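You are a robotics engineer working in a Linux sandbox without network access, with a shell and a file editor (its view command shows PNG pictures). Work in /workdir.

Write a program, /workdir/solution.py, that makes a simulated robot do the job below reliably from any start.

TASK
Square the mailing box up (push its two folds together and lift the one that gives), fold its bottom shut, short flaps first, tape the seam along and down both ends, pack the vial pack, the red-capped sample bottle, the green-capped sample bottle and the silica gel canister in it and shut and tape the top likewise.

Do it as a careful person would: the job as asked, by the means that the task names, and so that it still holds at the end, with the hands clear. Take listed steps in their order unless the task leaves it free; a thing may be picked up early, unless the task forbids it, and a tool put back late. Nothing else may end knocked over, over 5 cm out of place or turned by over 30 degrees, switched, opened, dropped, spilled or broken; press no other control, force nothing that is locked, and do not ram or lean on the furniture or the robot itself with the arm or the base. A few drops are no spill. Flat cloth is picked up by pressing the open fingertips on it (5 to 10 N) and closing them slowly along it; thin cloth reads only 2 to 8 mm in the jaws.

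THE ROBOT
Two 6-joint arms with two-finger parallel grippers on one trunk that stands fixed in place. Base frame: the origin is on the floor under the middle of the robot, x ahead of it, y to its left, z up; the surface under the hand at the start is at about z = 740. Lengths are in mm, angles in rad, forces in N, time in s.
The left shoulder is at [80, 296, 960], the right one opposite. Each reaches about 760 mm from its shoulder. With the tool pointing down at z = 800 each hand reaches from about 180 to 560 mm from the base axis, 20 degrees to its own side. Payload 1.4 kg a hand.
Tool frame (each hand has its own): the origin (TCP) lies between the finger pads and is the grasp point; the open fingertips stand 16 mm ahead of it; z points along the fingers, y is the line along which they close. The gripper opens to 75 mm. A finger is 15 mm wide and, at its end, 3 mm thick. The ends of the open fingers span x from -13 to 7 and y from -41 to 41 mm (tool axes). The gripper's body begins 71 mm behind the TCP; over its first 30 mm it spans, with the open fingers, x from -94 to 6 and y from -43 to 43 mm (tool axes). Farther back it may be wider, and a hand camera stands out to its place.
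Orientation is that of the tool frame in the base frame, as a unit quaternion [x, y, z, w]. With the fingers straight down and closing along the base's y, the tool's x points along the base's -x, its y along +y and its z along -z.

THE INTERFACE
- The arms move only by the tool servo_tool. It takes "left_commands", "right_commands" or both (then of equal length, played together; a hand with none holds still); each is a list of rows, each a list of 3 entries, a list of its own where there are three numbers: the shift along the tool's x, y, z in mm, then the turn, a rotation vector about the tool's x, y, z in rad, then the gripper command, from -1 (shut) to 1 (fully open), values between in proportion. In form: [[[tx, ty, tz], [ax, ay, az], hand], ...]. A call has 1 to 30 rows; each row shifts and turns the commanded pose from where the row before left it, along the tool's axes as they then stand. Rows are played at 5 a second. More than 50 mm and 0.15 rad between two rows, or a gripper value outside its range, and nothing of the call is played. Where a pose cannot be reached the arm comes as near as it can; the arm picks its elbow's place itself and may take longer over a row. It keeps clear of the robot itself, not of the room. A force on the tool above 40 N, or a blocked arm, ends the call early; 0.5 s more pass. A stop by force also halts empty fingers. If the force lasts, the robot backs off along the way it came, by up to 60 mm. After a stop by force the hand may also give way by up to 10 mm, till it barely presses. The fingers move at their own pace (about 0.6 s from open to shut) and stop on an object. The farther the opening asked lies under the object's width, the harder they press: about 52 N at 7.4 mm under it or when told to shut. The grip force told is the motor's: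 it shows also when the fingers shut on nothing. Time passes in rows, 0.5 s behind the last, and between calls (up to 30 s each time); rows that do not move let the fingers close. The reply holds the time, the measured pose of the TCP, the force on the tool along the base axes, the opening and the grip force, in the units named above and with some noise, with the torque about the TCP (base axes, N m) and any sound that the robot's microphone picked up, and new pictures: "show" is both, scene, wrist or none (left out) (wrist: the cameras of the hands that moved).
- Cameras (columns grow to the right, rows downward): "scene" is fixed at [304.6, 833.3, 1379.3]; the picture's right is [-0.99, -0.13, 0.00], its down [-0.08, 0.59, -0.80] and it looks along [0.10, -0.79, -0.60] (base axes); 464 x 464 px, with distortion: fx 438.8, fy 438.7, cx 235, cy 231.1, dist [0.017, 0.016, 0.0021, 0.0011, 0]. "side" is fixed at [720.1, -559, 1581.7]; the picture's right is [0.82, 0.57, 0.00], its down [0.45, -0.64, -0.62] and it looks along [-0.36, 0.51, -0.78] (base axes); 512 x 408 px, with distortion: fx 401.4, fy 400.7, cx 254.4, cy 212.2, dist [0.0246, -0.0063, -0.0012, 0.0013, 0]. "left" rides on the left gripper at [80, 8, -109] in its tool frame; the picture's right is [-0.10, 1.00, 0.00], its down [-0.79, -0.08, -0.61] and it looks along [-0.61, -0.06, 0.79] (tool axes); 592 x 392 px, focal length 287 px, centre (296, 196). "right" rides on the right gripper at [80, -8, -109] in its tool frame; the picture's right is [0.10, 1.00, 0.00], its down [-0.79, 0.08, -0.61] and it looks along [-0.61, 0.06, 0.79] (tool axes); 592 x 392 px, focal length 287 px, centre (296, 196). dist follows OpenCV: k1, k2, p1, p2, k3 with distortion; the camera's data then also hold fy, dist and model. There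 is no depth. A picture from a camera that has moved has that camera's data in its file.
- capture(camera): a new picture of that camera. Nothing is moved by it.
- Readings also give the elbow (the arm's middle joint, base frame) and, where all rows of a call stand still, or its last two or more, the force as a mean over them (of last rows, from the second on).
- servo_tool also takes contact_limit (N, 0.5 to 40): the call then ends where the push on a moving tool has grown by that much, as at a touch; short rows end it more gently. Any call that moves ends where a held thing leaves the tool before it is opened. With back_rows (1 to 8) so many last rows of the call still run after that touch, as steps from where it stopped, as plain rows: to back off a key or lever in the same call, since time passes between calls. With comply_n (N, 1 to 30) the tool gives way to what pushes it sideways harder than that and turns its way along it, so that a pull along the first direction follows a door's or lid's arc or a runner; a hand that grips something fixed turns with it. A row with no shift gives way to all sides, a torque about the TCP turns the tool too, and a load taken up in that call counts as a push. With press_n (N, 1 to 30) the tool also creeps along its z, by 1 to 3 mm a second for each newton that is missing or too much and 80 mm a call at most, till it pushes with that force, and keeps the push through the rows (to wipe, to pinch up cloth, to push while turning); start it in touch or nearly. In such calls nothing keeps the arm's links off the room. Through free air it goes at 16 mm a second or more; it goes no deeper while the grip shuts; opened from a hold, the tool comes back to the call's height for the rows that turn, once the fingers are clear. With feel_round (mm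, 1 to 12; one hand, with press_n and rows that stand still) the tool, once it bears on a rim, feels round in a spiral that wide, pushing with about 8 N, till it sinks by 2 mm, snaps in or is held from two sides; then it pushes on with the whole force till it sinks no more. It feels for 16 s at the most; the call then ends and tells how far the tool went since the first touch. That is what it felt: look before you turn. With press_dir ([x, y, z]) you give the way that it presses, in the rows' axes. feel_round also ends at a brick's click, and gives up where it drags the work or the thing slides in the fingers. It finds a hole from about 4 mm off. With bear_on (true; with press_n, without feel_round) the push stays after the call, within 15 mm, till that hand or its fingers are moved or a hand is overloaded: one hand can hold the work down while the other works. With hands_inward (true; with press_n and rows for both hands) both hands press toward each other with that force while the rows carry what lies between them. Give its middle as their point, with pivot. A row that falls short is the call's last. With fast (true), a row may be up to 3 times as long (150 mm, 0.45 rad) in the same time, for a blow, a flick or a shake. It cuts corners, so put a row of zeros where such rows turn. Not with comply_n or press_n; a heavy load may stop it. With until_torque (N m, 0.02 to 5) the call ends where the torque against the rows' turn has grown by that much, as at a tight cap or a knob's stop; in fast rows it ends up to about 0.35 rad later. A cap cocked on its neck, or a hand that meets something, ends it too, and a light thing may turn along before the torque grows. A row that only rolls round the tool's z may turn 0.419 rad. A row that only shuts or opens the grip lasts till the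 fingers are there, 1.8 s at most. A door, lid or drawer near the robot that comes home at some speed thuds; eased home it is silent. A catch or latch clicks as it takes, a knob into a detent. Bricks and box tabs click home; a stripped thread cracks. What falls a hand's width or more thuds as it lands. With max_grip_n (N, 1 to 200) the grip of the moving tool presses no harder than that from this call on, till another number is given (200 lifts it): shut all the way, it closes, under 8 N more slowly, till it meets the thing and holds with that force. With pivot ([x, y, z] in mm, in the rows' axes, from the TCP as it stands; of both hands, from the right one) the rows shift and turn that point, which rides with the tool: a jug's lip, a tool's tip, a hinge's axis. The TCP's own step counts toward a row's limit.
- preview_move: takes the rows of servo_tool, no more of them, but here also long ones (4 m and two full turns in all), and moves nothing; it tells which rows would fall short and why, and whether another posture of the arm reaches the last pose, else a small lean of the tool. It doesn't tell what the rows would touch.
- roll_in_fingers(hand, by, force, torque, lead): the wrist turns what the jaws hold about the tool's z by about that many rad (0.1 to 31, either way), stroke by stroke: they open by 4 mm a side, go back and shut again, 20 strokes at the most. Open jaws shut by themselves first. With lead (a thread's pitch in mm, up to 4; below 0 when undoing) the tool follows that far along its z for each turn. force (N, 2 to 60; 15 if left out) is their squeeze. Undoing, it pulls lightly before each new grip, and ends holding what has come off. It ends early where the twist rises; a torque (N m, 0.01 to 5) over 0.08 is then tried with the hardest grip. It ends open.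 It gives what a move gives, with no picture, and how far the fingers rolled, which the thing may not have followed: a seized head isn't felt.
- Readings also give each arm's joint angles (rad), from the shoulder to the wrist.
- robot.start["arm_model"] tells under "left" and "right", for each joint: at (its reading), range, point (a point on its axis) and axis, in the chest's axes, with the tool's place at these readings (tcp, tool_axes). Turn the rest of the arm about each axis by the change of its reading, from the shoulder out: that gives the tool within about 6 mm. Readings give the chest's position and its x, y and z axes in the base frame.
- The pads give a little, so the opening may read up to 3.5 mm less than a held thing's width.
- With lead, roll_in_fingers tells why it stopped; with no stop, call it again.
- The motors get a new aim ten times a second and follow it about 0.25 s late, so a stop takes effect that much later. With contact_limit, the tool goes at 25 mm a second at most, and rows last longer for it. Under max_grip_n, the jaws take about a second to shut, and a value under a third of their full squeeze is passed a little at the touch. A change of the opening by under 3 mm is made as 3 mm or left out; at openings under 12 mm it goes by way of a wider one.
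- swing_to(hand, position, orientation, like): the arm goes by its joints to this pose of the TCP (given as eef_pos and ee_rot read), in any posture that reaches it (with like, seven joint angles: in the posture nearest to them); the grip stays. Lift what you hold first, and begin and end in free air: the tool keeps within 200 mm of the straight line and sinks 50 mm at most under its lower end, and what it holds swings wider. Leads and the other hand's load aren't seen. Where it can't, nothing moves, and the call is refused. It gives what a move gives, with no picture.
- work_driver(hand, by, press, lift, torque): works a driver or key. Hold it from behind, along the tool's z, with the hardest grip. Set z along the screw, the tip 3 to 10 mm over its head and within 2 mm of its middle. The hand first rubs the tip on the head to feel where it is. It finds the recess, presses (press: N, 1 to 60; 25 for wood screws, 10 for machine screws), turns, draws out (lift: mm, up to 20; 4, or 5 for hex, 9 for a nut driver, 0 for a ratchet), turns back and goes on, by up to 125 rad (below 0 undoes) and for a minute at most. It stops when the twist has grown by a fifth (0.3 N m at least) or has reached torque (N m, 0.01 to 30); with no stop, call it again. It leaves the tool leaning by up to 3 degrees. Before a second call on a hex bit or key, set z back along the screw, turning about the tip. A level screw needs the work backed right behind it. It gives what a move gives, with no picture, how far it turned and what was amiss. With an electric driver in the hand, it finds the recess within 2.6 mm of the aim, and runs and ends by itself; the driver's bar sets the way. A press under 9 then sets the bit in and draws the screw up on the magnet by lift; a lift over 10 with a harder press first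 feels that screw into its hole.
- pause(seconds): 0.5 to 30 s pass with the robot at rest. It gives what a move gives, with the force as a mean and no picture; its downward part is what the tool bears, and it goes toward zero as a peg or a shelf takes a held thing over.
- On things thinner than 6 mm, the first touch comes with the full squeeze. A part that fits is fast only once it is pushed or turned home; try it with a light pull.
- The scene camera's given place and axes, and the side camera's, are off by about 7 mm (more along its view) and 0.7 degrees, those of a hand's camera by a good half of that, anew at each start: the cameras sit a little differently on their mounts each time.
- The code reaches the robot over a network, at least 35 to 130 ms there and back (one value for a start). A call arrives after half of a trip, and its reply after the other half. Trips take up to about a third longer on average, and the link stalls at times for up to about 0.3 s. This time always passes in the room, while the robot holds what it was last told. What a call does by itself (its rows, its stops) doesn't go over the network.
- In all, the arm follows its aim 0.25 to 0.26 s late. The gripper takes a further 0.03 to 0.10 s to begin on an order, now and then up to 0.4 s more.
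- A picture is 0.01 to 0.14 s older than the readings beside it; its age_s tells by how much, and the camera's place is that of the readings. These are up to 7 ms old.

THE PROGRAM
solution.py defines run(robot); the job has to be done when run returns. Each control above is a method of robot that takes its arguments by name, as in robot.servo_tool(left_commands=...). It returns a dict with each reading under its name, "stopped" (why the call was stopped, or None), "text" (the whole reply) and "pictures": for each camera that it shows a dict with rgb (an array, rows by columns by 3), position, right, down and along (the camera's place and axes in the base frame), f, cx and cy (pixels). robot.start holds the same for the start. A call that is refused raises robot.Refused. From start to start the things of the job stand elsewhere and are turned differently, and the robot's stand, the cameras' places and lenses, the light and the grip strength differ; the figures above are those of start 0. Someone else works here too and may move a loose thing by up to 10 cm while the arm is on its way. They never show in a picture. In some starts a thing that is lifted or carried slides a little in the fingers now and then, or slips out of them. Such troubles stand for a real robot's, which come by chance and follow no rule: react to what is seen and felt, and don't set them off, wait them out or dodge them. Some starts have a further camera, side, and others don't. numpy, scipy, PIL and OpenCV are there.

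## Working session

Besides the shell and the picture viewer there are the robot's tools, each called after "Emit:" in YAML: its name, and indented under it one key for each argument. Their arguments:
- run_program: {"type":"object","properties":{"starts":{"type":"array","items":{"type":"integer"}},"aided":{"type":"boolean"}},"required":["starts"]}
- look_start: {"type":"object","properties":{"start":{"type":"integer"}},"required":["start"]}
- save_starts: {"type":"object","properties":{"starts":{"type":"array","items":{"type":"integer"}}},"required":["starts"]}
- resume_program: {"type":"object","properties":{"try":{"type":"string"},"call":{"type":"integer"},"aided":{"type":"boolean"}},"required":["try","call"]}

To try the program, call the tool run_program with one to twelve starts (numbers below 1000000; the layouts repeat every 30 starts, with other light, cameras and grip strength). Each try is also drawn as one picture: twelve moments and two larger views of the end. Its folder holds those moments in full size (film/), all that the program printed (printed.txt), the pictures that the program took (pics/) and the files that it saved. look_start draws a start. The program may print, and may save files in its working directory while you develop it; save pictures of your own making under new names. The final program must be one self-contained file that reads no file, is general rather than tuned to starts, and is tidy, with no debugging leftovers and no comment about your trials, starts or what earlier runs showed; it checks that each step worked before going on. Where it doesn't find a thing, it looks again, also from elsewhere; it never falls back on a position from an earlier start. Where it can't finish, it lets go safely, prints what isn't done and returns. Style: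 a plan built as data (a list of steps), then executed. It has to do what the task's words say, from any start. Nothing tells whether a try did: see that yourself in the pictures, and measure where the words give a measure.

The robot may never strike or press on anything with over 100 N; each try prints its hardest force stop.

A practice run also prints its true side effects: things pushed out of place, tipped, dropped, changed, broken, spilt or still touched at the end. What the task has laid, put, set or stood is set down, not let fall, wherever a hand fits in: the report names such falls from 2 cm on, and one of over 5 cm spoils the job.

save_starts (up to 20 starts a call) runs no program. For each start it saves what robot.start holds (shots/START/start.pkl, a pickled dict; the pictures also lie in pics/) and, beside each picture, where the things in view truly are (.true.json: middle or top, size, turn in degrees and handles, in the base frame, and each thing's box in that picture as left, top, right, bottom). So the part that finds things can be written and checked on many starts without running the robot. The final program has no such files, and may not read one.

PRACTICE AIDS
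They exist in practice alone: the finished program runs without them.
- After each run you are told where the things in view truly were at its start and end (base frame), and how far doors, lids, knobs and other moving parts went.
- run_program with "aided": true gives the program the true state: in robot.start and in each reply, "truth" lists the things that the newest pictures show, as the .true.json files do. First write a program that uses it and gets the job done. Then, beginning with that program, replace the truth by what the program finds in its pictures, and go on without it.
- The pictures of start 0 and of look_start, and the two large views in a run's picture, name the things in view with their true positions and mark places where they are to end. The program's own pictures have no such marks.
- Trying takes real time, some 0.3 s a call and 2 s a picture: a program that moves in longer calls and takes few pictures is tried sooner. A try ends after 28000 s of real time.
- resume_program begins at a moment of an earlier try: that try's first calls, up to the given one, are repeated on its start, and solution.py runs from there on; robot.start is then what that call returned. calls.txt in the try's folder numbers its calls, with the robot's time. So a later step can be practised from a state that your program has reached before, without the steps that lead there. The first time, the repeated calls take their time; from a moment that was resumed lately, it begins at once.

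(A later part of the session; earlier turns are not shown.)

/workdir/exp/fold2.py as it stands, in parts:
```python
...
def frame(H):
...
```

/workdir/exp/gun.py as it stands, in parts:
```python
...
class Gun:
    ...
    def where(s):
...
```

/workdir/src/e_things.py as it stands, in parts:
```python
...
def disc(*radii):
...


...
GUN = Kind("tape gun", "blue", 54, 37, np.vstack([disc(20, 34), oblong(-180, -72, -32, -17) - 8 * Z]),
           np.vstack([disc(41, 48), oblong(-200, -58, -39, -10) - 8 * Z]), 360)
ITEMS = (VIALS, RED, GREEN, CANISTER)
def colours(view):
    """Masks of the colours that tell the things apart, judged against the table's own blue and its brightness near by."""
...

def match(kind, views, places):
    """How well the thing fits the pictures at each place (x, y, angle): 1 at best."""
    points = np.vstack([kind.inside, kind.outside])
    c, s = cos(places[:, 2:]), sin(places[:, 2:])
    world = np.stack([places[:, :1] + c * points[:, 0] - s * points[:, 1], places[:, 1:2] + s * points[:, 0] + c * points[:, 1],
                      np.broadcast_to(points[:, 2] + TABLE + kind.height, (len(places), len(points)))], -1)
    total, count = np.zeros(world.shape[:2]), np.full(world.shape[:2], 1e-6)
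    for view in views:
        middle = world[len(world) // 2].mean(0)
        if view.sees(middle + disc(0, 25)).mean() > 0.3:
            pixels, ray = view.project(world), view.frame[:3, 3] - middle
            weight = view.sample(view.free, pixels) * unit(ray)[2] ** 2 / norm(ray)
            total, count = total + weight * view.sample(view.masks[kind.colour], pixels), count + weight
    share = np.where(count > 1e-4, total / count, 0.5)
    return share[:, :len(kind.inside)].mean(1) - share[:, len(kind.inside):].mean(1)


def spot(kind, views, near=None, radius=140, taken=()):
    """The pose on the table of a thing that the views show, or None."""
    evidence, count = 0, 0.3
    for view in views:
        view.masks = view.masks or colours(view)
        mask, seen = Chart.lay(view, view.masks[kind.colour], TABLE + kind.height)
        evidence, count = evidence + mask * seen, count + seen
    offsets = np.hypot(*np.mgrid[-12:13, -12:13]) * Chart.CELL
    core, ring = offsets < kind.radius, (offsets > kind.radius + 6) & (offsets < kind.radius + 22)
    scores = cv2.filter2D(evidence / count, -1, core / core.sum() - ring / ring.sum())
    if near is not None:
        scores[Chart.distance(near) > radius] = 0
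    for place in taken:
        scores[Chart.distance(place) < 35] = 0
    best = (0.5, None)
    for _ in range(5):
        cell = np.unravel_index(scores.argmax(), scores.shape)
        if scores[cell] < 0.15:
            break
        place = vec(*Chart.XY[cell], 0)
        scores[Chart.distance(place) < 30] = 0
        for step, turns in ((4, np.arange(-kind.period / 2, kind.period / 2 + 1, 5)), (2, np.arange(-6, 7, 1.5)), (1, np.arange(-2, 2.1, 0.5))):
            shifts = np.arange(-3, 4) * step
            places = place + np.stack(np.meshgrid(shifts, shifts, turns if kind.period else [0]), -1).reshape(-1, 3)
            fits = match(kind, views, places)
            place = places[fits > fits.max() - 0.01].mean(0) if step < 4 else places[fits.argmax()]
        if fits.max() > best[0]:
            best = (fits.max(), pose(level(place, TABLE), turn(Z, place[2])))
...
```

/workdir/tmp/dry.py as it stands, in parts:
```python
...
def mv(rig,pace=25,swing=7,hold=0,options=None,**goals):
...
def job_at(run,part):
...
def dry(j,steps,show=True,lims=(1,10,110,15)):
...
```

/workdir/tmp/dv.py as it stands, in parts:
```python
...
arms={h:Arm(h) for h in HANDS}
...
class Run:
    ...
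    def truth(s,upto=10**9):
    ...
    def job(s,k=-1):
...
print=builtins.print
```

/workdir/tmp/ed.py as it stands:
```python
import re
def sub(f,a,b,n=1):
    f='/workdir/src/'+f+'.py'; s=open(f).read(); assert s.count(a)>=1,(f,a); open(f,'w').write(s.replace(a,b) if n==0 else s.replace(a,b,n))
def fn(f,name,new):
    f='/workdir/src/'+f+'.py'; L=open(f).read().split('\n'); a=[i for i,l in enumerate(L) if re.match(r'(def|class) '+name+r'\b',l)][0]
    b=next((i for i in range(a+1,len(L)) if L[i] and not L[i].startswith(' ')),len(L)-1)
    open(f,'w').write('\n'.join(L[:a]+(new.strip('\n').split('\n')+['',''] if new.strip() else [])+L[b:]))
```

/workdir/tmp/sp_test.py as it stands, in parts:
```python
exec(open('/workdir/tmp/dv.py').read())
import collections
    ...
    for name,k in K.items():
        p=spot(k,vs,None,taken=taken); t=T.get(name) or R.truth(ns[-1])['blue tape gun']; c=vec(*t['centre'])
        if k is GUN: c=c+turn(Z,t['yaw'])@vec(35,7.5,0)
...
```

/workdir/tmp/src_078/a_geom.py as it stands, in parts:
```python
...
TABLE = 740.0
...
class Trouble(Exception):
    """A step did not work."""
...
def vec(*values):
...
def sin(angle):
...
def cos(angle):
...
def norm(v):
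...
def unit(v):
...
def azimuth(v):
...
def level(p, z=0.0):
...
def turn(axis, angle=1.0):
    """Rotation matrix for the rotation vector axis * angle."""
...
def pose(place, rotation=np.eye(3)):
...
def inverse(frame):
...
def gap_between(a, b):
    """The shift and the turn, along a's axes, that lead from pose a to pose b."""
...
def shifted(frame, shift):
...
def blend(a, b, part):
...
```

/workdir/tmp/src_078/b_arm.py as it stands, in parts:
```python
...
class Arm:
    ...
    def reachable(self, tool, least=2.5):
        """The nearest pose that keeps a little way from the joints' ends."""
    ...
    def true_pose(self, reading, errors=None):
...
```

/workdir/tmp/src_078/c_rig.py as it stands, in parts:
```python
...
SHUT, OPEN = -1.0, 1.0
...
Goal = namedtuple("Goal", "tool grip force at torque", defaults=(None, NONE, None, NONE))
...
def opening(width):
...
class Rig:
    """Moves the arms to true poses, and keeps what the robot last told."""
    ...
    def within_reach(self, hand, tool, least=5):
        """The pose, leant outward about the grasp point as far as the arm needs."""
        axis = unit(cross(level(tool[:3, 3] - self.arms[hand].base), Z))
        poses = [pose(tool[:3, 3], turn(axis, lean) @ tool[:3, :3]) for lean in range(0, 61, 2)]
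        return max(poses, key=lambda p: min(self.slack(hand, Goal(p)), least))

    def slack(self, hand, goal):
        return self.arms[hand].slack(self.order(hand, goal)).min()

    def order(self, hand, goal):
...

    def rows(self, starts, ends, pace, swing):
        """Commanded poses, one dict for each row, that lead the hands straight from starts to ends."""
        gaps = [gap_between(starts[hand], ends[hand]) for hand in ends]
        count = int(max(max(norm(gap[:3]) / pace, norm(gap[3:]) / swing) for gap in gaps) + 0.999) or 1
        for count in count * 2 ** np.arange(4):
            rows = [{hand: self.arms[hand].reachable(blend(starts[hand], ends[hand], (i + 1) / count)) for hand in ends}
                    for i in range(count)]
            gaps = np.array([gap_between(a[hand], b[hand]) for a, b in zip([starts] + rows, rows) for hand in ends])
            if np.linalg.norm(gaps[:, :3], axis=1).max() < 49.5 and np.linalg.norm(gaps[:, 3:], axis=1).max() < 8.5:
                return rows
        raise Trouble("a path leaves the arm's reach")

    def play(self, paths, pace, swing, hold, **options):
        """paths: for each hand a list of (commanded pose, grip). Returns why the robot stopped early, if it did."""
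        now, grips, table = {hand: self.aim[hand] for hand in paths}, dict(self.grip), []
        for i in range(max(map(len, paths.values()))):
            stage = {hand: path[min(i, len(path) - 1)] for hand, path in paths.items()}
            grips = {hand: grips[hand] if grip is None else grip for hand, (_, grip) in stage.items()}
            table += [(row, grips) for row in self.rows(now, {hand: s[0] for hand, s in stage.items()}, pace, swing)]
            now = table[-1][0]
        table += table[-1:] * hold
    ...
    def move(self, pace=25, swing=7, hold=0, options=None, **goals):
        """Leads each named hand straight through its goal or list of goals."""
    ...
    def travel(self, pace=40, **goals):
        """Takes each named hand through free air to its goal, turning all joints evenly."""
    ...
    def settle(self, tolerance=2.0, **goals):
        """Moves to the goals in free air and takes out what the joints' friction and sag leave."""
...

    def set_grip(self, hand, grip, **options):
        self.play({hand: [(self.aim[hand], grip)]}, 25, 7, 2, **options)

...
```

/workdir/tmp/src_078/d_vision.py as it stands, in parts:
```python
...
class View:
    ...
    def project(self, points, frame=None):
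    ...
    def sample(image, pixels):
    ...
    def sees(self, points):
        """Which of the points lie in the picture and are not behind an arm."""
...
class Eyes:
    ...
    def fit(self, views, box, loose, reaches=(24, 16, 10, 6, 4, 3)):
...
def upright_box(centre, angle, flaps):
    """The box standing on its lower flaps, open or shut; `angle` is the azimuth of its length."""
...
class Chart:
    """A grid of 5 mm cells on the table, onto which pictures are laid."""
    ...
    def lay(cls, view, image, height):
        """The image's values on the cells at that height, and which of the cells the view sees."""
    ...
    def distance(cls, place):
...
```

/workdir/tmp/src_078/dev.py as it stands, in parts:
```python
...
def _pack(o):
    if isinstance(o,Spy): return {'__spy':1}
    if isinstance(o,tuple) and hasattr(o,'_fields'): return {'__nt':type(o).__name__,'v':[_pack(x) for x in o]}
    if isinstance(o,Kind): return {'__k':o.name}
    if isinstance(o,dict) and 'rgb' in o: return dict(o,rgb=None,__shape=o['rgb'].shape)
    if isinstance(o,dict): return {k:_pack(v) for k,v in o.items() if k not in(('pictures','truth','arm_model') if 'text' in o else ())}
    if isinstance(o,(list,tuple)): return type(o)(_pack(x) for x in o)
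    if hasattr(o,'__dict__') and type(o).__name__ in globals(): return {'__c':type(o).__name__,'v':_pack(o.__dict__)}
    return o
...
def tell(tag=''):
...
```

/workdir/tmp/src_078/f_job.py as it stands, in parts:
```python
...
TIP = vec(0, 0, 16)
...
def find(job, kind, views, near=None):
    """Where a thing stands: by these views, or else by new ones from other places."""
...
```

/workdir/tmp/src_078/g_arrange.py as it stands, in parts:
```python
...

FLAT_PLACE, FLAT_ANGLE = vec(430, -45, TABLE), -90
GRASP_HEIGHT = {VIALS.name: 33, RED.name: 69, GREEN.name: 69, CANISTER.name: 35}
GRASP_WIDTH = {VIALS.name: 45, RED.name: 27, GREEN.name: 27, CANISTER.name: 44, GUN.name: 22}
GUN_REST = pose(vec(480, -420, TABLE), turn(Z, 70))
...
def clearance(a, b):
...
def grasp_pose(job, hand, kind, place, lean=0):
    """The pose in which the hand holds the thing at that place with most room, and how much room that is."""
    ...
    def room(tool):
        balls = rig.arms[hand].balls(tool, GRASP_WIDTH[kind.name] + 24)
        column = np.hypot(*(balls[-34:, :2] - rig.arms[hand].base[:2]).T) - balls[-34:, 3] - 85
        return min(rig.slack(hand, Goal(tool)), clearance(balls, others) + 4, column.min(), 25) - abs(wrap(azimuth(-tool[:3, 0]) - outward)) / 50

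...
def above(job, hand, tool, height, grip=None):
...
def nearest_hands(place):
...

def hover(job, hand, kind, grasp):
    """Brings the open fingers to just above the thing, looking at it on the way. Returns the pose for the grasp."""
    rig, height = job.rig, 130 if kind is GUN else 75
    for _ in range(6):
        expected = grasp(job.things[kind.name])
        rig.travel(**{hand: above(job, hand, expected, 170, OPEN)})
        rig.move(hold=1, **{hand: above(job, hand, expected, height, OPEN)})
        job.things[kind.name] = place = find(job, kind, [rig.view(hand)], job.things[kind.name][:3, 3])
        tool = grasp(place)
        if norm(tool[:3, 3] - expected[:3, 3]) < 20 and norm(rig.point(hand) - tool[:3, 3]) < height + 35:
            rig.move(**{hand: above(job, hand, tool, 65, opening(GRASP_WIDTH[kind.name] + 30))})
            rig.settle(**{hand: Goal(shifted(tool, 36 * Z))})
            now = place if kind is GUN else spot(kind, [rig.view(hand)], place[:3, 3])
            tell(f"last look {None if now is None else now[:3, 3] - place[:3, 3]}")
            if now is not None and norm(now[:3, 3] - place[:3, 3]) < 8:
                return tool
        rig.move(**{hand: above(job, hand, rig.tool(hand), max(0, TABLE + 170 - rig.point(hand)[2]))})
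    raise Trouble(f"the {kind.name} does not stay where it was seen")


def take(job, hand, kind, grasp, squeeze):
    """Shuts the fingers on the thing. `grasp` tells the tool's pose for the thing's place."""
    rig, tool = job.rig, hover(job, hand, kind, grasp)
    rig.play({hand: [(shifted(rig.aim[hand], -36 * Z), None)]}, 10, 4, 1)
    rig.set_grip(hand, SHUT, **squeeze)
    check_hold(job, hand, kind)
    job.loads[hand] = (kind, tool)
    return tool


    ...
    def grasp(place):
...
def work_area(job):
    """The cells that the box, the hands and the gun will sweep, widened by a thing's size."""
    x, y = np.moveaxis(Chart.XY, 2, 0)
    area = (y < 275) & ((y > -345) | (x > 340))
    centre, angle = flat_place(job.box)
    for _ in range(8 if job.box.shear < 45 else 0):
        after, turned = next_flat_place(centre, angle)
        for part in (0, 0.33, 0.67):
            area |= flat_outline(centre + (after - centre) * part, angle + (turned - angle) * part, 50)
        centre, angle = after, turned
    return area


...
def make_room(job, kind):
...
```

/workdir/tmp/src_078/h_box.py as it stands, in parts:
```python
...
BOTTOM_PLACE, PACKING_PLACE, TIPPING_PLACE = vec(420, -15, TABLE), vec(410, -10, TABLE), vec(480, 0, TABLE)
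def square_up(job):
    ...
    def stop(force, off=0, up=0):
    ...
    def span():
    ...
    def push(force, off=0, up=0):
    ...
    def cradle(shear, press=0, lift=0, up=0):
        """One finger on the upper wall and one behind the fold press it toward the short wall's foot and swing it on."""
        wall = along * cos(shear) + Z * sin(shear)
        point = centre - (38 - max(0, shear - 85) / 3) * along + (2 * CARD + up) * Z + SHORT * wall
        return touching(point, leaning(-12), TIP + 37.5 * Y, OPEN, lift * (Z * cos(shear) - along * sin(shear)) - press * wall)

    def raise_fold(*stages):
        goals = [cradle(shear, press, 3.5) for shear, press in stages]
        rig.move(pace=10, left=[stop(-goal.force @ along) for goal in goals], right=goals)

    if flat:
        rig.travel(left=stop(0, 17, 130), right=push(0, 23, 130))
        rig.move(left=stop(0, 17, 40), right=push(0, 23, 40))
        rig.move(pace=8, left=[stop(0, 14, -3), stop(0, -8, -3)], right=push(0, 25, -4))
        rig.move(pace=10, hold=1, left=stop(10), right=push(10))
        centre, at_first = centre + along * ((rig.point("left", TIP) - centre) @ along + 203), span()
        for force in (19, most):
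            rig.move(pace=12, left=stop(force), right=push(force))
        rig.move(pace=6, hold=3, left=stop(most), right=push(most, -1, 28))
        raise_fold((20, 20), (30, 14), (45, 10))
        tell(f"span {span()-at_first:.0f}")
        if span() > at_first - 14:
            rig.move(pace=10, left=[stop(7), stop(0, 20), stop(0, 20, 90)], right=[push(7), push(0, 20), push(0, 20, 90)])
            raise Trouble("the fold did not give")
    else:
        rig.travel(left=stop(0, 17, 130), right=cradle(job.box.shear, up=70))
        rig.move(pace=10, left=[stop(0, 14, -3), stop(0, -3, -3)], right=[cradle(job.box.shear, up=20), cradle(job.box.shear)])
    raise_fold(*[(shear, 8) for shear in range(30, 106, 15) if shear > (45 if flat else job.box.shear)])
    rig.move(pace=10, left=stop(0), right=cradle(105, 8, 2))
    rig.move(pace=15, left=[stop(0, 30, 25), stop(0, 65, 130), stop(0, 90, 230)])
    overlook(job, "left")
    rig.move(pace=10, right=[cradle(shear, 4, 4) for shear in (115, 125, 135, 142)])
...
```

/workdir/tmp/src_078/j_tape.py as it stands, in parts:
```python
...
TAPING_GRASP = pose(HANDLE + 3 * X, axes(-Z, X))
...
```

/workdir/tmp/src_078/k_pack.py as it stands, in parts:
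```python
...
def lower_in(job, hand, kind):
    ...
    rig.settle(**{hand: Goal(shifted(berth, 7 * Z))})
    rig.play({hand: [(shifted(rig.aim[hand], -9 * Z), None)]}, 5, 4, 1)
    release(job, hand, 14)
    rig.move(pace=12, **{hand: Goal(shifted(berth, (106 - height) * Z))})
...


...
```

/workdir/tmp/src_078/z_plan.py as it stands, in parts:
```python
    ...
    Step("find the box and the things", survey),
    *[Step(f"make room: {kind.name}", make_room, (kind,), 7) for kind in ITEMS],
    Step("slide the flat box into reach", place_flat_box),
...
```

```bash
cd /workdir && python3 - <<'E'
exec(open('/workdir/tmp/ed.py').read())
fn('e_things','match','''def match(kind, views, places):
    """How well the thing fits the pictures at each place (x, y, angle): 1 at best."""
    points = np.vstack([kind.inside, kind.outside])
    c, s = cos(places[:, 2:]), sin(places[:, 2:])
    world = np.stack([places[:, :1] + c * points[:, 0] - s * points[:, 1], places[:, 1:2] + s * points[:, 0] + c * points[:, 1],
                      np.broadcast_to(points[:, 2] + TABLE + kind.height, (len(places), len(points)))], -1)
    total, count = np.zeros(world.shape[:2]), np.full(world.shape[:2], 1e-6)
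    for view in views:
        middle = world[len(world) // 2].mean(0)
        if view.sees(middle + disc(0, 25)).mean() > 0.3:
            pixels, ray = view.project(world), view.frame[:3, 3] - middle
            weight = view.sample(view.free, pixels) * unit(ray)[2] ** 2 / norm(ray)
            total, count = total + weight * view.sample(colour_mask(view, kind.colour), pixels), count + weight
    share = np.where(count > 1e-4, total / count, 0.5)
    return share[:, :len(kind.inside)].mean(1) - share[:, len(kind.inside):].mean(1)


def refine(kind, views, near, turns=(0,)):
    """The best fit of the thing close to a pose, and the pose that has it."""
    place = vec(*near[:2, 3], azimuth(near[:3, 0]))
    for step, turns in ((4, turns), (2, np.arange(-6, 7, 1.5)), (1, np.arange(-2, 2.1, 0.5))):
        shifts = np.arange(-3, 4) * step
        places = place + np.stack(np.meshgrid(shifts, shifts, turns if kind.period else [0]), -1).reshape(-1, 3)
        fits = match(kind, views, places)
        place = places[fits > fits.max() - 0.01].mean(0) if step < 4 else places[fits.argmax()]
    return fits.max(), pose(level(place, TABLE), turn(Z, place[2]))
''')
fn('e_things','spot','''def spot(kind, views, near=None, radius=140, taken=()):
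    """The pose on the table of a thing that the views show, or None."""
    evidence, count = 0, 0.3
    for view in views:
        mask, seen = Chart.lay(view, colour_mask(view, kind.colour), TABLE + kind.height)
        evidence, count = evidence + mask * seen, count + seen
    offsets = np.hypot(*np.mgrid[-12:13, -12:13]) * Chart.CELL
    core, ring = offsets < kind.radius, (offsets > kind.radius + 6) & (offsets < kind.radius + 22)
    scores = cv2.filter2D(evidence / count, -1, core / core.sum() - ring / ring.sum())
    if near is not None:
        scores[Chart.distance(near) > radius] = 0
    for place in taken:
        scores[Chart.distance(place) < 35] = 0
    fits = [(0.5, None)]
    while len(fits) < 6 and scores.max() > 0.15:
        point = level(Chart.XY[np.unravel_index(scores.argmax(), scores.shape)])
        scores[Chart.distance(point) < 30] = 0
        fits.append(refine(kind, views, pose(point), np.arange(-kind.period / 2, kind.period / 2 + 1, 5)))
    return max(fits, key=lambda fit: fit[0])[1]
''')
sub('e_things','''def match(kind''','''def colour_mask(view, name):
    view.masks = view.masks or colours(view)
    return view.masks[name]


def match(kind''')
sub('e_things','''        view.masks = view.masks or colours(view)
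        mask, seen = Chart.lay(view, view.masks["table"], TABLE)''','''        mask, seen = Chart.lay(view, colour_mask(view, "table"), TABLE)''')
E
cat > tmp/q1.py <<'E'
exec(open('/workdir/tmp/dv.py').read())
for d in sorted(glob.glob('/workdir/runs/07[78]_start*')):
    r=d.split('/')[-1].replace('_start',':'); R=Run(r); j=R.job(1); o=r; c=0
    for n,v in R.V.items():
        if v[1]!='right' or n<100 or v[3]<50: continue
        T=R.truth(n); t=T['blue tape gun']; G=pose(level(vec(*t['centre'])+turn(Z,t['yaw'])@vec(35,7.5,0),TABLE),turn(Z,t['yaw'])); tool=j.rig.arms['right'].true_pose(v[2])
        g=gap_between(G@TAPING_GRASP,tool)
        if norm(g[:2])<25 and norm(g[3:])<20 and c<2:
            c+=1; f,p=refine(GUN,[R.view(n)],G); o+=f" | {n} h{-g[2]:.0f} {f:.2f} {gap_between(G,p)[[0,1,5]]} off {refine(GUN,[R.view(n)],shifted(G,vec(40,20,0)))[0]:.2f}"
    if c: print(o)
E
python3 tmp/q1.py
```

```text
077:0 | 219 h132 0.56 [ 6.6 -4.3  0.3] off 0.36 | 224 h133 0.57 [ 2.6 -5.2  0.1] off 0.25
077:14 | 216 h126 0.54 [-2.7 -1.  -0.1] off 0.23 | 221 h123 0.56 [-1.5 -0.7 -0.1] off 0.38
077:17 | 220 h132 0.57 [ 4.9  0.8 -0.1] off 0.27 | 225 h134 0.57 [ 6.3  0.9 -0.1] off 0.33
077:25 | 193 h132 0.57 [ 4.  -3.5  0.1] off 0.26 | 198 h133 0.57 [ 3.9 -1.9  0.5] off 0.26
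077:3 | 203 h135 0.57 [ 4.8 -2.9  0.3] off 0.26 | 208 h135 0.57 [ 8.8 -2.   0.6] off 0.24
077:9 | 170 h133 0.56 [ 1.3 -4.2 -0.5] off 0.26 | 175 h135 0.56 [ 2.2 -5.3 -0.6] off 0.25
078:31 | 208 h134 0.56 [ 3.7  3.9 -0.1] off 0.35 | 214 h133 0.57 [ 5.8  3.  -0.4] off 0.30
078:32 | 223 h134 0.56 [10.2 -7.2 -0.4] off 0.52 | 229 h133 0.57 [ 7.  -5.9  0.2] off 0.31
078:35 | 210 h135 0.57 [ 0.5 -9.2 -0.7] off 0.39 | 216 h133 0.57 [ 3.6 -9.6 -0.6] off 0.39
078:40 | 211 h135 0.57 [ 2.1 -2.5  0.1] off 0.27 | 217 h133 0.57 [ 5.6 -2.8 -0.6] off 0.25
078:42 | 213 h132 0.57 [-0.8 -2.3 -1.2] off 0.27 | 219 h132 0.57 [-3.3  0.2 -0.1] off 0.26
078:46 | 243 h132 0.57 [-1.9  3.5 -0.5] off 0.26 | 249 h132 0.56 [-0.3  3.8 -0.4] off 0.27
```

```bash
cd /workdir && python3 - <<'E'
exec(open('/workdir/tmp/ed.py').read())
fn('g_arrange','hover','''def hover(job, hand, kind, grasp):
    """Brings the open fingers to just above the thing, watching it on the way down. Returns the pose for the grasp."""
    rig, grip = job.rig, opening(GRASP_WIDTH[kind.name] + 30)
    for _ in range(5):
        place = job.things[kind.name]
        hold = inverse(place) @ grasp(place)
        rig.travel(**{hand: above(job, hand, place @ hold, 170, OPEN)})
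        for height in (130,) if kind is GUN else (75, 36):
            rig.settle(6, **{hand: above(job, hand, place @ hold, height, OPEN if height > 50 else grip)})
            expected, (fit, place) = place, refine(kind, [rig.view(hand)], place, np.arange(-15, 16, 5))
            tell(f"look {height} {fit:.2f} {gap_between(expected, place)[[0, 1, 5]]}")
            if fit < 0.45 or norm(place[:3, 3] - expected[:3, 3]) > 17:
                break
        else:
            job.things[kind.name] = place
            rig.settle(**{hand: above(job, hand, place @ hold, 36, grip)})
            return place @ hold
        rig.move(**{hand: above(job, hand, expected @ hold, 130, OPEN)})
        job.things[kind.name] = find(job, kind, [rig.view(hand)], expected[:3, 3])
    raise Trouble(f"the {kind.name} does not stay where it was seen")
''')
sub('g_arrange','''    rig.play({hand: [(shifted(rig.aim[hand], -36 * Z), None)]}, 10, 4, 1)
''','''    rig.move_on(hand, above(job, hand, tool, 36).tool, tool, 10)
''')
sub('c_rig','''    def set_grip(self''','''    def move_on(self, hand, start, end, pace):
        """Moves as from start to end, and keeps what settling has added to the command."""
        stopped = self.play({hand: [(self.aim[hand] @ inverse(start) @ end, None)]}, pace, 4, 1)
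        if stopped:
            raise Trouble(f"a move was cut short ({stopped})")

    def set_grip(self''')
sub('k_pack','''    rig.play({hand: [(shifted(rig.aim[hand], -9 * Z), None)]}, 5, 4, 1)
''','''    rig.move_on(hand, shifted(berth, 7 * Z), shifted(berth, -2 * Z), 5)
''')
sub('g_arrange','''        return min(rig.slack(hand, Goal(tool)), clearance(balls, others) + 4''','''        return min(rig.slack(hand, Goal(tool), 10), clearance(balls, others) + 4''')
sub('c_rig','''        return max(poses, key=lambda p: min(self.slack(hand, Goal(p)), least))

    def slack(self, hand, goal):
        return self.arms[hand].slack(self.order(hand, goal)).min()''','''        return max(poses, key=lambda p: min(self.slack(hand, Goal(p), 4), least))

    def slack(self, hand, goal, reserve=0):
        """How far the goal lies within the arm's limits. A stretched arm reads false forces, so some reach may be kept in reserve."""
        return (self.arms[hand].slack(self.order(hand, goal)) - reserve * np.eye(7)[6]).min()''')
fn('c_rig','rows','''    def rows(self, starts, ends, pace, swing):
        """Commanded poses, one dict for each row, that lead the hands from starts to ends, as straight as the arms allow."""
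        def line(a, b, pace, swing):
            gaps = [gap_between(a[hand], b[hand]) for hand in b]
            count = int(max(max(norm(gap[:3]) / pace, norm(gap[3:]) / swing) for gap in gaps) + 0.999) or 1
            return [{hand: blend(a[hand], b[hand], (i + 1) / count) for hand in b} for i in range(count)]

        rows = [{hand: self.arms[hand].reachable(row[hand]) for hand in row} for row in line(starts, ends, pace, swing)]
        return [row for a, b in zip([starts] + rows, rows) for row in line(a, b, 49, 8.4)]
''') if 0 else None
s=open('/workdir/src/c_rig.py').read(); a=s.index('    def rows('); b=s.index('    def play(')
s=s[:a]+'''    def rows(self, starts, ends, pace, swing):
        """Commanded poses, one dict for each row, that lead the hands from starts to ends, as straight as the arms allow."""
        def line(a, b, pace, swing):
            gaps = [gap_between(a[hand], b[hand]) for hand in b]
            count = int(max(max(norm(gap[:3]) / pace, norm(gap[3:]) / swing) for gap in gaps) + 0.999) or 1
            return [{hand: blend(a[hand], b[hand], (i + 1) / count) for hand in b} for i in range(count)]

        rows = [{hand: self.arms[hand].reachable(row[hand]) for hand in row} for row in line(starts, ends, pace, swing)]
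        return [row for a, b in zip([starts] + rows, rows) for row in line(a, b, 49, 8.4)]

'''+s[b:]; open('/workdir/src/c_rig.py','w').write(s)
sub('g_arrange','vec(430, -45, TABLE), -90','vec(425, -66, TABLE), -90')
sub('g_arrange','area = (y < 275) & ((y > -345) | (x > 340))','area = (y < np.where((x > 310) & (x < 560), 320, 275)) & ((y > -350) | (x > 365))')
sub('h_box','''    if flat:
        rig.travel(left=stop(0, 17, 130), right=push(0, 23, 130))
        rig.move(left=stop(0, 17, 40), right=push(0, 23, 40))
        rig.move(pace=8, left=[stop(0, 14, -3), stop(0, -8, -3)], right=push(0, 25, -4))
        rig.move(pace=10, hold=1, left=stop(10), right=push(10))
        centre, at_first = centre + along * ((rig.point("left", TIP) - centre) @ along + 203), span()
        for force in (19, most):
            rig.move(pace=12, left=stop(force), right=push(force))
        rig.move(pace=6, hold=3, left=stop(most), right=push(most, -1, 28))
        raise_fold((20, 20), (30, 14), (45, 10))
        tell(f"span {span()-at_first:.0f}")
        if span() > at_first - 14:
            rig.move(pace=10, left=[stop(7), stop(0, 20), stop(0, 20, 90)], right=[push(7), push(0, 20), push(0, 20, 90)])
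            raise Trouble("the fold did not give")
    else:
        rig.travel(left=stop(0, 17, 130), right=cradle(job.box.shear, up=70))
        rig.move(pace=10, left=[stop(0, 14, -3), stop(0, -3, -3)], right=[cradle(job.box.shear, up=20), cradle(job.box.shear)])
''','''    def demand(condition, trouble):
        if not condition:
            rig.move(pace=10, left=[stop(7), stop(0, 20), stop(0, 20, 90)], right=[push(7), push(0, 20), push(0, 20, 90)])
            raise Trouble(trouble)

    if flat:
        rig.travel(left=stop(0, 30, 130), right=push(0, 30, 130))
        rig.move(left=stop(0, 30, 40), right=push(0, 30, 40))
        rig.move(pace=8, hold=1, left=stop(0, 28, -3), right=push(0, 30, -4))
        rig.move(pace=8, left=stop(0, -8, -3), right=push(0, 25, -4))
        rig.move(pace=10, hold=1, left=stop(10), right=push(10))
        tell(f"stop {rig.point('left', TIP) - centre} {rig.point('right', TIP) - centre}")
        centre, at_first = centre + along * ((rig.point("left", TIP) - centre) @ along + 203), span()
        for force in (19, most):
            rig.move(pace=12, left=stop(force), right=push(force))
            demand(span() > at_first - 20, "a finger has slipped over its fold")
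        rig.move(pace=6, hold=3, left=stop(most), right=push(most, -1, 28))
        raise_fold((20, 20), (30, 14), (45, 10))
        tell(f"span {span()-at_first:.0f}")
        demand(span() < at_first - 14, "the fold did not give")
    else:
        rig.travel(left=stop(0, 30, 130), right=cradle(job.box.shear, up=70))
        rig.move(pace=10, hold=1, left=stop(0, 28, -3), right=cradle(job.box.shear, up=20))
        rig.move(pace=10, left=stop(0, -3, -3), right=cradle(job.box.shear))
''')
E
grep -n "span\|def rows" src/c_rig.py | head; ./lg 78:45 125 128 lr | cut -c1-120
```

```text
96:    def rows(self, starts, ends, pace, swing):
125 serv L[443 148 756] F[-3 -1 6] w0 R[ 440 -237 749] F[ 0 -0 3] w75 [460, 5, 742.0] -90.0 t0 bw=178 
126 serv L[433 146 746] F[-0 5 8] w0 R[ 439 -206 751] F[ 3 -11  2] w75 [460, 5, 742.0] -90.0 t0 bw=178 
127 serv L[420 107 753] F[1 6 5] w0 R[ 429 -150 763] F[-4 -5 0] w75 [460, 5, 742.0] -90.0 t0 bw=178 
128 serv L[408 77 763] F[1 0 3] w0 R[419 -98 785] F[ 1 -1 -1] w75 [460, 5, 742.0] -90.0 t0 bw=178 
```

```bash
cd /workdir && ./lg 78:32 170 180 l | cut -c1-200; ./lg 78:46 149 159 lr | cut -c1-200; grep -v '^  [0-9-]' runs/078_start32/dev.txt | sed -n 17,28p | cut -c1-200
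```

```text
170 serv L[ 450 162 1043] F[-0 1 1] w38 [334, -43, 876.0] -69.0 t90 lbf=95 rbf=93 bw=92 
171 serv L[453 154 996] F[0 2 2] w38 [334, -43, 876.0] -69.0 t90 lbf=95 rbf=93 bw=92 
172 serv L[469 105 976] F[-1 -0 1] w38 [334, -43, 876.0] -69.0 t90 lbf=95 rbf=93 bw=92 
173 serv L[467 104 972] F[-5 2 -0] w38 [334, -43, 876.0] -69.0 t90 lbf=95 rbf=93 bw=92 
174 serv L[468 105 973] F[-2 -0 1] w38 [334, -43, 876.0] -69.0 t90 lbf=95 rbf=93 bw=92 
175 serv L[469 105 974] F[-0 1 0] w3 [334, -43, 876.0] -69.0 t90 lbf=95 rbf=93 bw=92 
176 serv L[476 -30 976] F[-1 2 0] w3 [347, -182, 877.0] -66.0 t90 lbf=95 rbf=93 bw=92 
178 serv L[433 -47 939] F[ 0 -1 -0] w3 [349, -181, 877.0] -66.0 t89 lbf=95 bbf=80 rbf=93 bw=92 stopped in row 29 (left hand): the arm was blocked; the comm
179 paus L[433 -47 939] F[-0 0 -0] w3 [349, -181, 877.0] -66.0 t89 lbf=95 bbf=80 rbf=93 bw=92 
180 serv L[433 -47 939] F[-0 0 -0] w3 [349, -181, 877.0] -66.0 t89 lbf=95 bbf=80 rbf=93 bw=92 
149 serv L[426 154 741] F[ 0 16 7] w0 R[ 441 -204 752] F[ -2 -18  2] w75 [436, 41, 742.0] -87.0 t0 bw=178 
150 serv L[425 151 741] F[-4 21 9] w0 R[ 440 -201 752] F[ 0 -24  3] w75 [436, 41, 742.0] -87.0 t0 bw=178 
151 serv L[425 151 742] F[-2 22 8] w0 R[ 440 -197 782] F[ 0 -24  2] w75 [436, 41, 742.0] -87.0 t0 bw=168 
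152 serv L[426 158 740] F[1 6 8] w0 R[ 438 -166 854] F[ 0 -7 2] w75 [436, 42, 742.0] -87.0 t0 bw=138 
153 serv L[426 159 741] F[ 0 -0 1] w0 R[432 -8 903] F[-4 -2 6] w75 [437, 41, 744.0] -87.0 t1 bw=75 
154 serv L[426 161 741] F[0 0 1] w0 R[432 -8 903] F[-7 -4 7] w75 [437, 41, 744.0] -87.0 t1 bw=75 
155 serv L[419 251 967] F[-2 -1 -2] w0 R[433 -10 902] F[-2 -2 6] w75 [436, 40, 742.0] -87.0 t0 bw=76 
156 serv L[ 299 219 1078] F[2 1 3] w75 R[433 -10 902] F[-3 -1 6] w75 [436, 40, 742.0] -87.0 t0 bw=76 
157 serv L[ 298 219 1078] F[-1 0 -1] w75 R[428 52 861] F[7 6 4] w75 [433, 30, 742.0] -87.0 t0 bw=45 stopped in row 11 (right hand): the force on the tool passed
158 paus L[ 298 219 1078] F[1 1 1] w75 R[429 52 861] F[8 6 3] w75 [433, 30, 742.0] -87.0 t0 bw=45 
159 serv L[ 298 219 1078] F[1 0 0] w75 R[428 52 861] F[ 0 -1 1] w75 [433, 30, 742.0] -87.0 t0 bw=45 
[140 t243] square the box up box [426.  25. 828.] az-89 sh91 fl[0. 0. 0. 0.] err[-4. -3.  0.] -0.3 lw=91
[151 t266] stand it bottom up box [424. -14. 876.] az110 sh87 fl[-1. -1. -0.  1.] err[-7. -2. -0.] 0.1 lw=87
[162 t285] n8 {'left': 88, 'right': 86} box [424. -14. 876.] az110 sh87 fl[-1. -1. -0.  1.] err[-6. -6. -0.] 1.1 lbf=88 lw=88 rbf=86
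[164 t300] reached {'left': 160, 'right': 158} box [424. -14. 876.] az110 sh87 fl[-1. -1. -0.  1.] err[-6. -6. -0.] 1.1 lbf=156 lw=88 rbf=152
[169 t308] bottom: fold the short box [423. -17. 876.] az111 sh88 fl[-1. 92. -0. 92.] err[-6. -1. -0.] 0.0 lbf=95 lw=88 rbf=93
  !stop 178 stopped in row 29 (left hand): the arm was blocked; the commanded pose is now the measured one
bottom: fold the far long flap: a move was cut short (stopped in row 29 (left hand): the arm was blocked; the commanded pose is now the measured one)
[198 t374] rolled box [ 437. -150.  876.] az115 sh87 fl[38. 92. -0. 92.] err[-4. -1. -0.] -0.0 lbf=94 bbf=82 lw=88 rbf=92
[204 t386] bottom: fold the far l box [ 436. -150.  876.] az115 sh88 fl[47. 92.  0. 92.] err[-6. -1. -0.] -0.1 lbf=94 bbf=48 lw=88 rbf=92
[214 t416] rolled box [ 433. -107.  876.] az129 sh87 fl[48. 92.  1. 92.] err[-4. -3.  0.] 0.8 fbf=82 lbf=94 bbf=48 lw=88 rbf=92
[220 t425] bottom: fold the near  box [ 434. -105.  876.] az129 sh87 fl[46. 92. 47. 92.] err[-5. -2. -0.] -0.3 fbf=48 lbf=94 bbf=48 lw=88 rbf=92
bottom: tape the seam: the tape gun does not stay where it was seen
```

```bash
cd /workdir && cat > tmp/q2.py <<'E'
__name__='x'
exec(open('/workdir/tmp/dry.py').read())
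refine=lambda kind,v,place,t=0:(1,place)
L=[(0, '77:0'), (1, '78:31'), (2, '78:32'), (3, '77:3'), (4, '78:34'), (5, '78:35'), (7, '76:7'), (8, '78:38'), (9, '77:9'), (10, '78:40'), (11, '78:41'), (12, '78:42'), (13, '76:13'), (14, '77:14'), (15, '78:45'), (16, '78:46'), (17, '78:17'), (22, '76:22'), (25, '77:25')]
if len(sys.argv)>1: L=[(0,a) for a in sys.argv[1:]]
Rig.settle=lambda s,*a,**g:mv(s,**g); Rig.move_on=lambda s,h,a,b,p:mv(s,**{h:Goal(b)})
for l,r in L:
    j=job_at(r,'make room'); j.attempt=0; o=r; first=dict(j.things)
    for k in ITEMS:
        try: make_room(j,k)
        except Trouble as e: o+=f' !!{e}'
        o+=f" {k.name[0]}{first[k.name][:2,3].round()}"+(f">{j.things[k.name][:2,3].round()}" if norm(j.things[k.name][:2,3]-first[k.name][:2,3])>1 else '')
    j.box=upright_box(PACKING_PLACE,109,np.array([[90.]*4,[0.]*4])); j.things[GUN.name]=GUN_REST; o+=' rooms'
    for k in ITEMS: o+=f" {grasp_pose(j,nearest_hands(j.things[k.name])[0],k,j.things[k.name])[1]:.0f}"; j.packed.add(k.name)
    print(o.replace('. ',' ').replace('.]',']'))
E
python3 tmp/q2.py
```

```text
77:0 v[355 255]>[395 350] r[ 301 -333]>[ 365 -555] g[557 244]>[400 345] s[600 373]>[395 360] rooms 25 25 25 25
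78:31 v[319 254]>[375 420] r[ 344 -192]>[ 320 -590] g[511 244]>[310 525] s[495 387] rooms 25 25 25 25
78:32 v[471 316]>[395 370] r[ 354 -328]>[ 330 -585] g[584 238]>[485 475] s[614 137]>[390 475] rooms 25 25 22 25
77:3 v[283 281]>[400 320] r[ 368 -312]>[ 365 -350] g[547 -62]>[ 365 -350] s[607  71]>[400 320] rooms 25 25 25 25
78:34 v[341 293]>[390 380] r[ 378 -334]>[ 365 -350] g[422 238]>[500 465] s[515 320] rooms 25 25 24 25
78:35 v[307 256]>[400 320] r[ 266 -330]>[ 340 -350] g[575 160]>[370 445] s[531 252]>[485 430] rooms 25 25 25 24
76:7 v[518 295]>[400 320] r[ 344 -324]>[ 325 -370] g[594 204]>[370 445] s[488 178]>[485 430] rooms 25 25 25 25
78:38 v[383 357] r[ 466 -276]>[ 365 -575] g[648 265]>[380 500] s[465 230]>[515 320] rooms 24 25 25 25
77:9 v[442 312]>[400 390] r[ 316 -256]>[ 275 -585] g[550 277]>[400 390] s[326 366] rooms 25 25 25 25
78:40 v[319 232]>[400 320] r[ 391 -350]>[ 365 -365] g[461 166]>[380 445] s[530 187]>[495 420] rooms 25 25 25 24
78:41 v[595 191]>[400 325] r[ 410 -350]>[ 365 -390] g[635  80]>[500 420] s[368 203]>[375 425] rooms 25 25 25 25
78:42 v[477 270]>[400 330] r[ 600 -322]>[ 365 -370] g[620 254]>[370 455] s[580 179]>[485 440] rooms 25 25 25 25
76:13 v[374 314]>[425 400] r[ 494 -193]>[ 365 -365] g[309 261]>[320 485] s[418 199]>[525 320] rooms 25 25 25 24
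77:14 v[404 125]>[400 320] r[ 306 -215]>[ 340 -490] g[487 180]>[400 320] s[ 323 -110]>[ 340 -490] rooms 25 25 25 25
78:45 v[523 179]>[370 440] r[ 307 -314]>[ 365 -355] g[630 184]>[500 320] s[376 314]>[310 290] rooms 25 25 25 25
78:46 v[548 295]>[395 335] r[ 327 -288]>[ 350 -475] g[506 369] s[373 212]>[360 460] rooms 25 25 25 25
78:17 v[348 167]>[395 355] r[ 289 -353]>[ 365 -450] g[335 256]>[280 275] s[571  88]>[525 320] rooms 25 25 25 24
76:22 v[573 379]>[370 445] r[ 354 -195]>[ 335 -500] g[359 328] s[476 361] rooms 25 25 25 25
77:25 v[425 356] r[ 264 -274]>[ 310 -530] g[410 221]>[375 420] s[514 222]>[375 425] rooms 24 25 25 25
```

```bash
cd /workdir && sed -i 's/    if isinstance(o,Kind): return/    if isinstance(o,set): return set(o)\n&/' src/dev.py && ./bd upto="stand it bottom"
```

```text
(no output)
```

Emit:
run_program:
  starts: [48,49,50,51,53,54,56,57,58,59,36,38]
  aided: true

```text
start 48: the program ran to its end; ended at 297 s after 154 calls; force stops 0; side effects: none; picture: runs/079_start48/film.png
truly, at the start (base frame, mm): mailing box middle [510.0, 46.0, 742.0], turned -87.0 degrees; vial pack middle [542.0, 305.0, 759.0], turned 179.0 degrees; mailing box inside top [465.0, 44.0, 828.0], turned -87.0 degrees; red-capped sample bottle middle [423.0, -270.0, 775.0], turned 53.0 degrees; green-capped sample bottle middle [663.0, 296.0, 775.0], turned 58.0 degrees; silica gel canister middle [445.0, 225.0, 761.0], turned 28.0 degrees; mailing box left bottom flap middle [418.0, 76.0, 749.0], turned to 0.0 degrees (shut 90.0, open 0.0); mailing box back bottom flap middle [425.0, -129.0, 752.0], turned to 0.0 degrees (shut 90.0, open 0.0); mailing box front bottom flap middle [416.0, 41.0, 742.0], turned to 0.0 degrees (shut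 90.0, open 0.0); mailing box left wall middle [508.0, 81.0, 749.0], turned to 2.0 degrees (shut 90.0, open 0.0); mailing box back wall middle [518.0, -124.0, 752.0], turned to 178.0 degrees (shut 90.0, open 0.0); mailing box right wall middle [520.0, -159.0, 745.0], turned to 2.0 degrees (shut 90.0, open 0.0); mailing box left top flap middle [598.0, 86.0, 749.0], turned to 0.0 degrees (shut 90.0, open 0.0); mailing box front top flap middle [603.0, 51.0, 742.0], turned to 0.0 degrees (shut 90.0, open 0.0); mailing box back top flap middle [612.0, -119.0, 752.0], turned to 0.0 degrees (shut 90.0, open 0.0); mailing box right top flap middle [610.0, -154.0, 745.0], turned to -0.0 degrees (shut 90.0, open 0.0)
truly, at the end (base frame, mm): mailing box middle [333.0, -28.0, 876.0], turned -72.0 degrees; vial pack middle [401.0, 346.0, 759.0], turned -173.0 degrees; mailing box inside top [415.0, -1.0, 921.0], turned -72.0 degrees; red-capped sample bottle middle [323.0, -513.0, 775.0], turned 9.0 degrees; green-capped sample bottle middle [357.0, 463.0, 775.0], turned 87.0 degrees; silica gel canister middle [282.0, 276.0, 761.0], turned 33.0 degrees; mailing box left bottom flap middle [378.0, 110.0, 966.0], turned to 0.0 degrees (shut 90.0, open 0.0); mailing box right bottom flap middle [455.0, -121.0, 966.0], turned to 0.0 degrees (shut 90.0, open 0.0); mailing box front bottom flap middle [333.0, -28.0, 970.0], turned to 0.1 degrees (shut 90.0, open 0.0); mailing box left wall middle [378.0, 110.0, 876.0], turned to 87.0 degrees (shut 90.0, open 0.0); mailing box right wall middle [455.0, -121.0, 876.0], turned to 87.0 degrees (shut 90.0, open 0.0); mailing box back bottom flap middle [502.0, 19.0, 970.0], turned to -2.7 degrees (shut 90.0, open 0.0); mailing box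 left top flap middle [378.0, 110.0, 787.0], turned to 0.4 degrees (shut 90.0, open 0.0); mailing box right top flap middle [455.0, -121.0, 787.0], turned to -0.0 degrees (shut 90.0, open 0.0); mailing box back wall middle [500.0, 18.0, 876.0], turned to 93.0 degrees (shut 90.0, open 0.0); mailing box front top flap middle [334.0, -28.0, 783.0], turned to 1.2 degrees (shut 90.0, open 0.0)
truly, parts that move: mailing box left bottom flap turns from 90 (shut) to 0 (open) degrees: 0 at the start, 0 to 0 on the way, 0 at the end; mailing box back bottom flap turns from 90 (shut) to 0 (open) degrees: 0 at the start, -15 to 0 on the way, -2.7 at the end; mailing box front bottom flap turns from 90 (shut) to 0 (open) degrees: 0 at the start, 0 to 0.1 on the way, 0.1 at the end; mailing box left wall turns from 90 (shut) to 0 (open) degrees: 2 at the start, 2 to 135 on the way, 87 at the end; mailing box back wall turns from 90 (shut) to 0 (open) degrees: 178 at the start, 45 to 178 on the way, 93 at the end; mailing box right wall turns from 90 (shut) to 0 (open) degrees: 2 at the start, 2 to 135 on the way, 87 at the end; mailing box left top flap turns from 90 (shut) to 0 (open) degrees: 0 at the start, 0 to 0.5 on the way, 0.4 at the end; mailing box front top flap turns from 90 (shut) to 0 (open) degrees: 0 at the start, 0 to 1.2 on the way, 1.2 at the end
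The box is packed, shut and taped.
real 606 s 36 pics

start 49: the program ran to its end; ended at 288 s after 161 calls; force stops 0; side effects: none; picture: runs/079_start49/film.png
truly, at the start (base frame, mm): vial pack middle [387.0, 219.0, 759.0], turned 98.0 degrees; mailing box inside top [429.0, 6.0, 828.0], turned -96.0 degrees; red-capped sample bottle middle [301.0, -335.0, 775.0], turned 125.0 degrees; green-capped sample bottle middle [279.0, 212.0, 775.0], turned -74.0 degrees; silica gel canister middle [475.0, 181.0, 761.0], turned 164.0 degrees; mailing box back bottom flap middle [363.0, -158.0, 752.0], turned to 0.0 degrees (shut 90.0, open 0.0); mailing box right bottom flap middle [363.0, -194.0, 745.0], turned to -0.0 degrees (shut 90.0, open 0.0); mailing box left bottom flap middle [387.0, 45.0, 749.0], turned to 0.0 degrees (shut 90.0, open 0.0); mailing box back wall middle [456.0, -168.0, 752.0], turned to 178.0 degrees (shut 90.0, open 0.0); mailing box front bottom flap middle [380.0, 11.0, 742.0], turned to 0.0 degrees (shut 90.0, open 0.0); mailing box right wall middle [452.0, -203.0, 745.0], turned to 2.0 degrees (shut 90.0, open 0.0); mailing box left wall middle [477.0, 36.0, 749.0], turned to 2.0 degrees (shut 90.0, open 0.0); mailing box back top flap middle [549.0, -178.0, 752.0], turned to 0.0 degrees (shut 90.0, open 0.0); mailing box right top flap middle [542.0, -212.0, 745.0], turned to -0.0 degrees (shut 90.0, open 0.0); mailing box front top flap middle [567.0, -9.0, 742.0], turned to 0.0 degrees (shut 90.0, open 0.0); mailing box left top flap middle [566.0, 27.0, 749.0], turned to 0.0 degrees (shut 90.0, open 0.0)
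truly, at the end (base frame, mm): mailing box middle [325.0, -29.0, 876.0], turned -70.0 degrees; vial pack middle [397.0, 330.0, 759.0], turned 6.0 degrees; mailing box inside top [407.0, 0.0, 921.0], turned -70.0 degrees; red-capped sample bottle middle [366.0, -423.0, 775.0], turned 112.0 degrees; green-capped sample bottle middle [287.0, 414.0, 775.0], turned -27.0 degrees; silica gel canister middle [501.0, 420.0, 761.0], turned 175.0 degrees; mailing box left bottom flap middle [368.0, 109.0, 966.0], turned to 0.2 degrees (shut 90.0, open 0.0); mailing box right bottom flap middle [449.0, -121.0, 966.0], turned to 0.0 degrees (shut 90.0, open 0.0); mailing box front bottom flap middle [325.0, -29.0, 970.0], turned to 0.1 degrees (shut 90.0, open 0.0); mailing box left wall middle [368.0, 109.0, 876.0], turned to 85.4 degrees (shut 90.0, open 0.0); mailing box right wall middle [450.0, -121.0, 876.0], turned to 85.4 degrees (shut 90.0, open 0.0); mailing box back bottom flap middle [495.0, 17.0, 970.0], turned to -2.9 degrees (shut 90.0, open 0.0); mailing box left top flap middle [369.0, 108.0, 787.0], turned to 1.2 degrees (shut 90.0, open 0.0); mailing box right top flap middle [449.0, -121.0, 787.0], turned to -0.0 degrees (shut 90.0, open 0.0); mailing box back wall middle [493.0, 17.0, 876.0], turned to 94.6 degrees (shut 90.0, open 0.0); mailing box front top flap middle [326.0, -28.0, 783.0], turned to 1.2 degrees (shut 90.0, open 0.0)
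truly, parts that move: mailing box back bottom flap turns from 90 (shut) to 0 (open) degrees: 0 at the start, -16.4 to 0 on the way, -2.9 at the end; mailing box right bottom flap turns from 90 (shut) to 0 (open) degrees: -0 at the start, -0 to -0 on the way, 0 at the end; mailing box left bottom flap turns from 90 (shut) to 0 (open) degrees: 0 at the start, 0 to 0.2 on the way, 0.2 at the end; mailing box back wall turns from 90 (shut) to 0 (open) degrees: 178 at the start, 45 to 178 on the way, 94.6 at the end; mailing box front bottom flap turns from 90 (shut) to 0 (open) degrees: 0 at the start, 0 to 0.1 on the way, 0.1 at the end; mailing box right wall turns from 90 (shut) to 0 (open) degrees: 2 at the start, 2 to 135 on the way, 85.4 at the end; mailing box left wall turns from 90 (shut) to 0 (open) degrees: 2 at the start, 2 to 135 on the way, 85.4 at the end; mailing box back top flap turns from 90 (shut) to 0 (open) degrees: 0 at the start, 0 to 0 on the way, 0 at the end
The box is packed, shut and taped.
real 591 s 37 pics

start 50: the program ran to its end; ended at 285 s after 157 calls; force stops 0; side effects: none; picture: runs/079_start50/film.png
truly, at the start (base frame, mm): mailing box middle [510.0, 55.0, 742.0], turned -90.0 degrees; vial pack middle [431.0, 339.0, 759.0], turned -53.0 degrees; mailing box inside top [465.0, 55.0, 828.0], turned -90.0 degrees; red-capped sample bottle middle [485.0, -280.0, 775.0], turned 120.0 degrees; green-capped sample bottle middle [642.0, 258.0, 775.0], turned -166.0 degrees; silica gel canister middle [406.0, 202.0, 761.0], turned -3.0 degrees; mailing box back bottom flap middle [416.0, -115.0, 752.0], turned to 0.0 degrees (shut 90.0, open 0.0); mailing box right bottom flap middle [420.0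, -150.0, 745.0], turned to -0.0 degrees (shut 90.0, open 0.0); mailing box front bottom flap middle [416.0, 55.0, 742.0], turned to 0.0 degrees (shut 90.0, open 0.0); mailing box left bottom flap middle [420.0, 90.0, 749.0], turned to 0.0 degrees (shut 90.0, open 0.0); mailing box back wall middle [510.0, -115.0, 752.0], turned to 178.0 degrees (shut 90.0, open 0.0); mailing box left wall middle [510.0, 90.0, 749.0], turned to 2.0 degrees (shut 90.0, open 0.0); mailing box right wall middle [510.0, -150.0, 745.0], turned to 2.0 degrees (shut 90.0, open 0.0); mailing box left top flap middle [600.0, 90.0, 749.0], turned to 0.0 degrees (shut 90.0, open 0.0); mailing box back top flap middle [604.0, -115.0, 752.0], turned to 0.0 degrees (shut 90.0, open 0.0); mailing box right top flap middle [600.0, -150.0, 745.0], turned to -0.0 degrees (shut 90.0, open 0.0)
truly, at the end (base frame, mm): mailing box middle [334.0, -32.0, 876.0], turned -71.0 degrees; vial pack middle [382.0, 423.0, 759.0], turned 22.0 degrees; red-capped sample bottle middle [364.0, -605.0, 775.0], turned 72.0 degrees; green-capped sample bottle middle [540.0, 317.0, 775.0], turned -160.0 degrees; silica gel canister middle [517.0, 430.0, 761.0], turned 89.0 degrees; mailing box left bottom flap middle [379.0, 106.0, 966.0], turned to 0.0 degrees (shut 90.0, open 0.0); mailing box right bottom flap middle [457.0, -124.0, 966.0], turned to 0.0 degrees (shut 90.0, open 0.0); mailing box front bottom flap middle [334.0, -32.0, 970.0], turned to 0.1 degrees (shut 90.0, open 0.0); mailing box left wall middle [379.0, 106.0, 876.0], turned to 86.3 degrees (shut 90.0, open 0.0); mailing box right wall middle [458.0, -124.0, 876.0], turned to 86.3 degrees (shut 90.0, open 0.0); mailing box back bottom flap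 middle [504.0, 15.0, 970.0], turned to -2.9 degrees (shut 90.0, open 0.0); mailing box left top flap middle [379.0, 106.0, 787.0], turned to 0.0 degrees (shut 90.0, open 0.0); mailing box right top flap middle [457.0, -124.0, 787.0], turned to -0.0 degrees (shut 90.0, open 0.0); mailing box back wall middle [502.0, 14.0, 876.0], turned to 93.7 degrees (shut 90.0, open 0.0); mailing box front top flap middle [335.0, -31.0, 783.0], turned to 1.4 degrees (shut 90.0, open 0.0); mailing box back top flap middle [502.0, 14.0, 783.0], turned to 0.0 degrees (shut 90.0, open 0.0)
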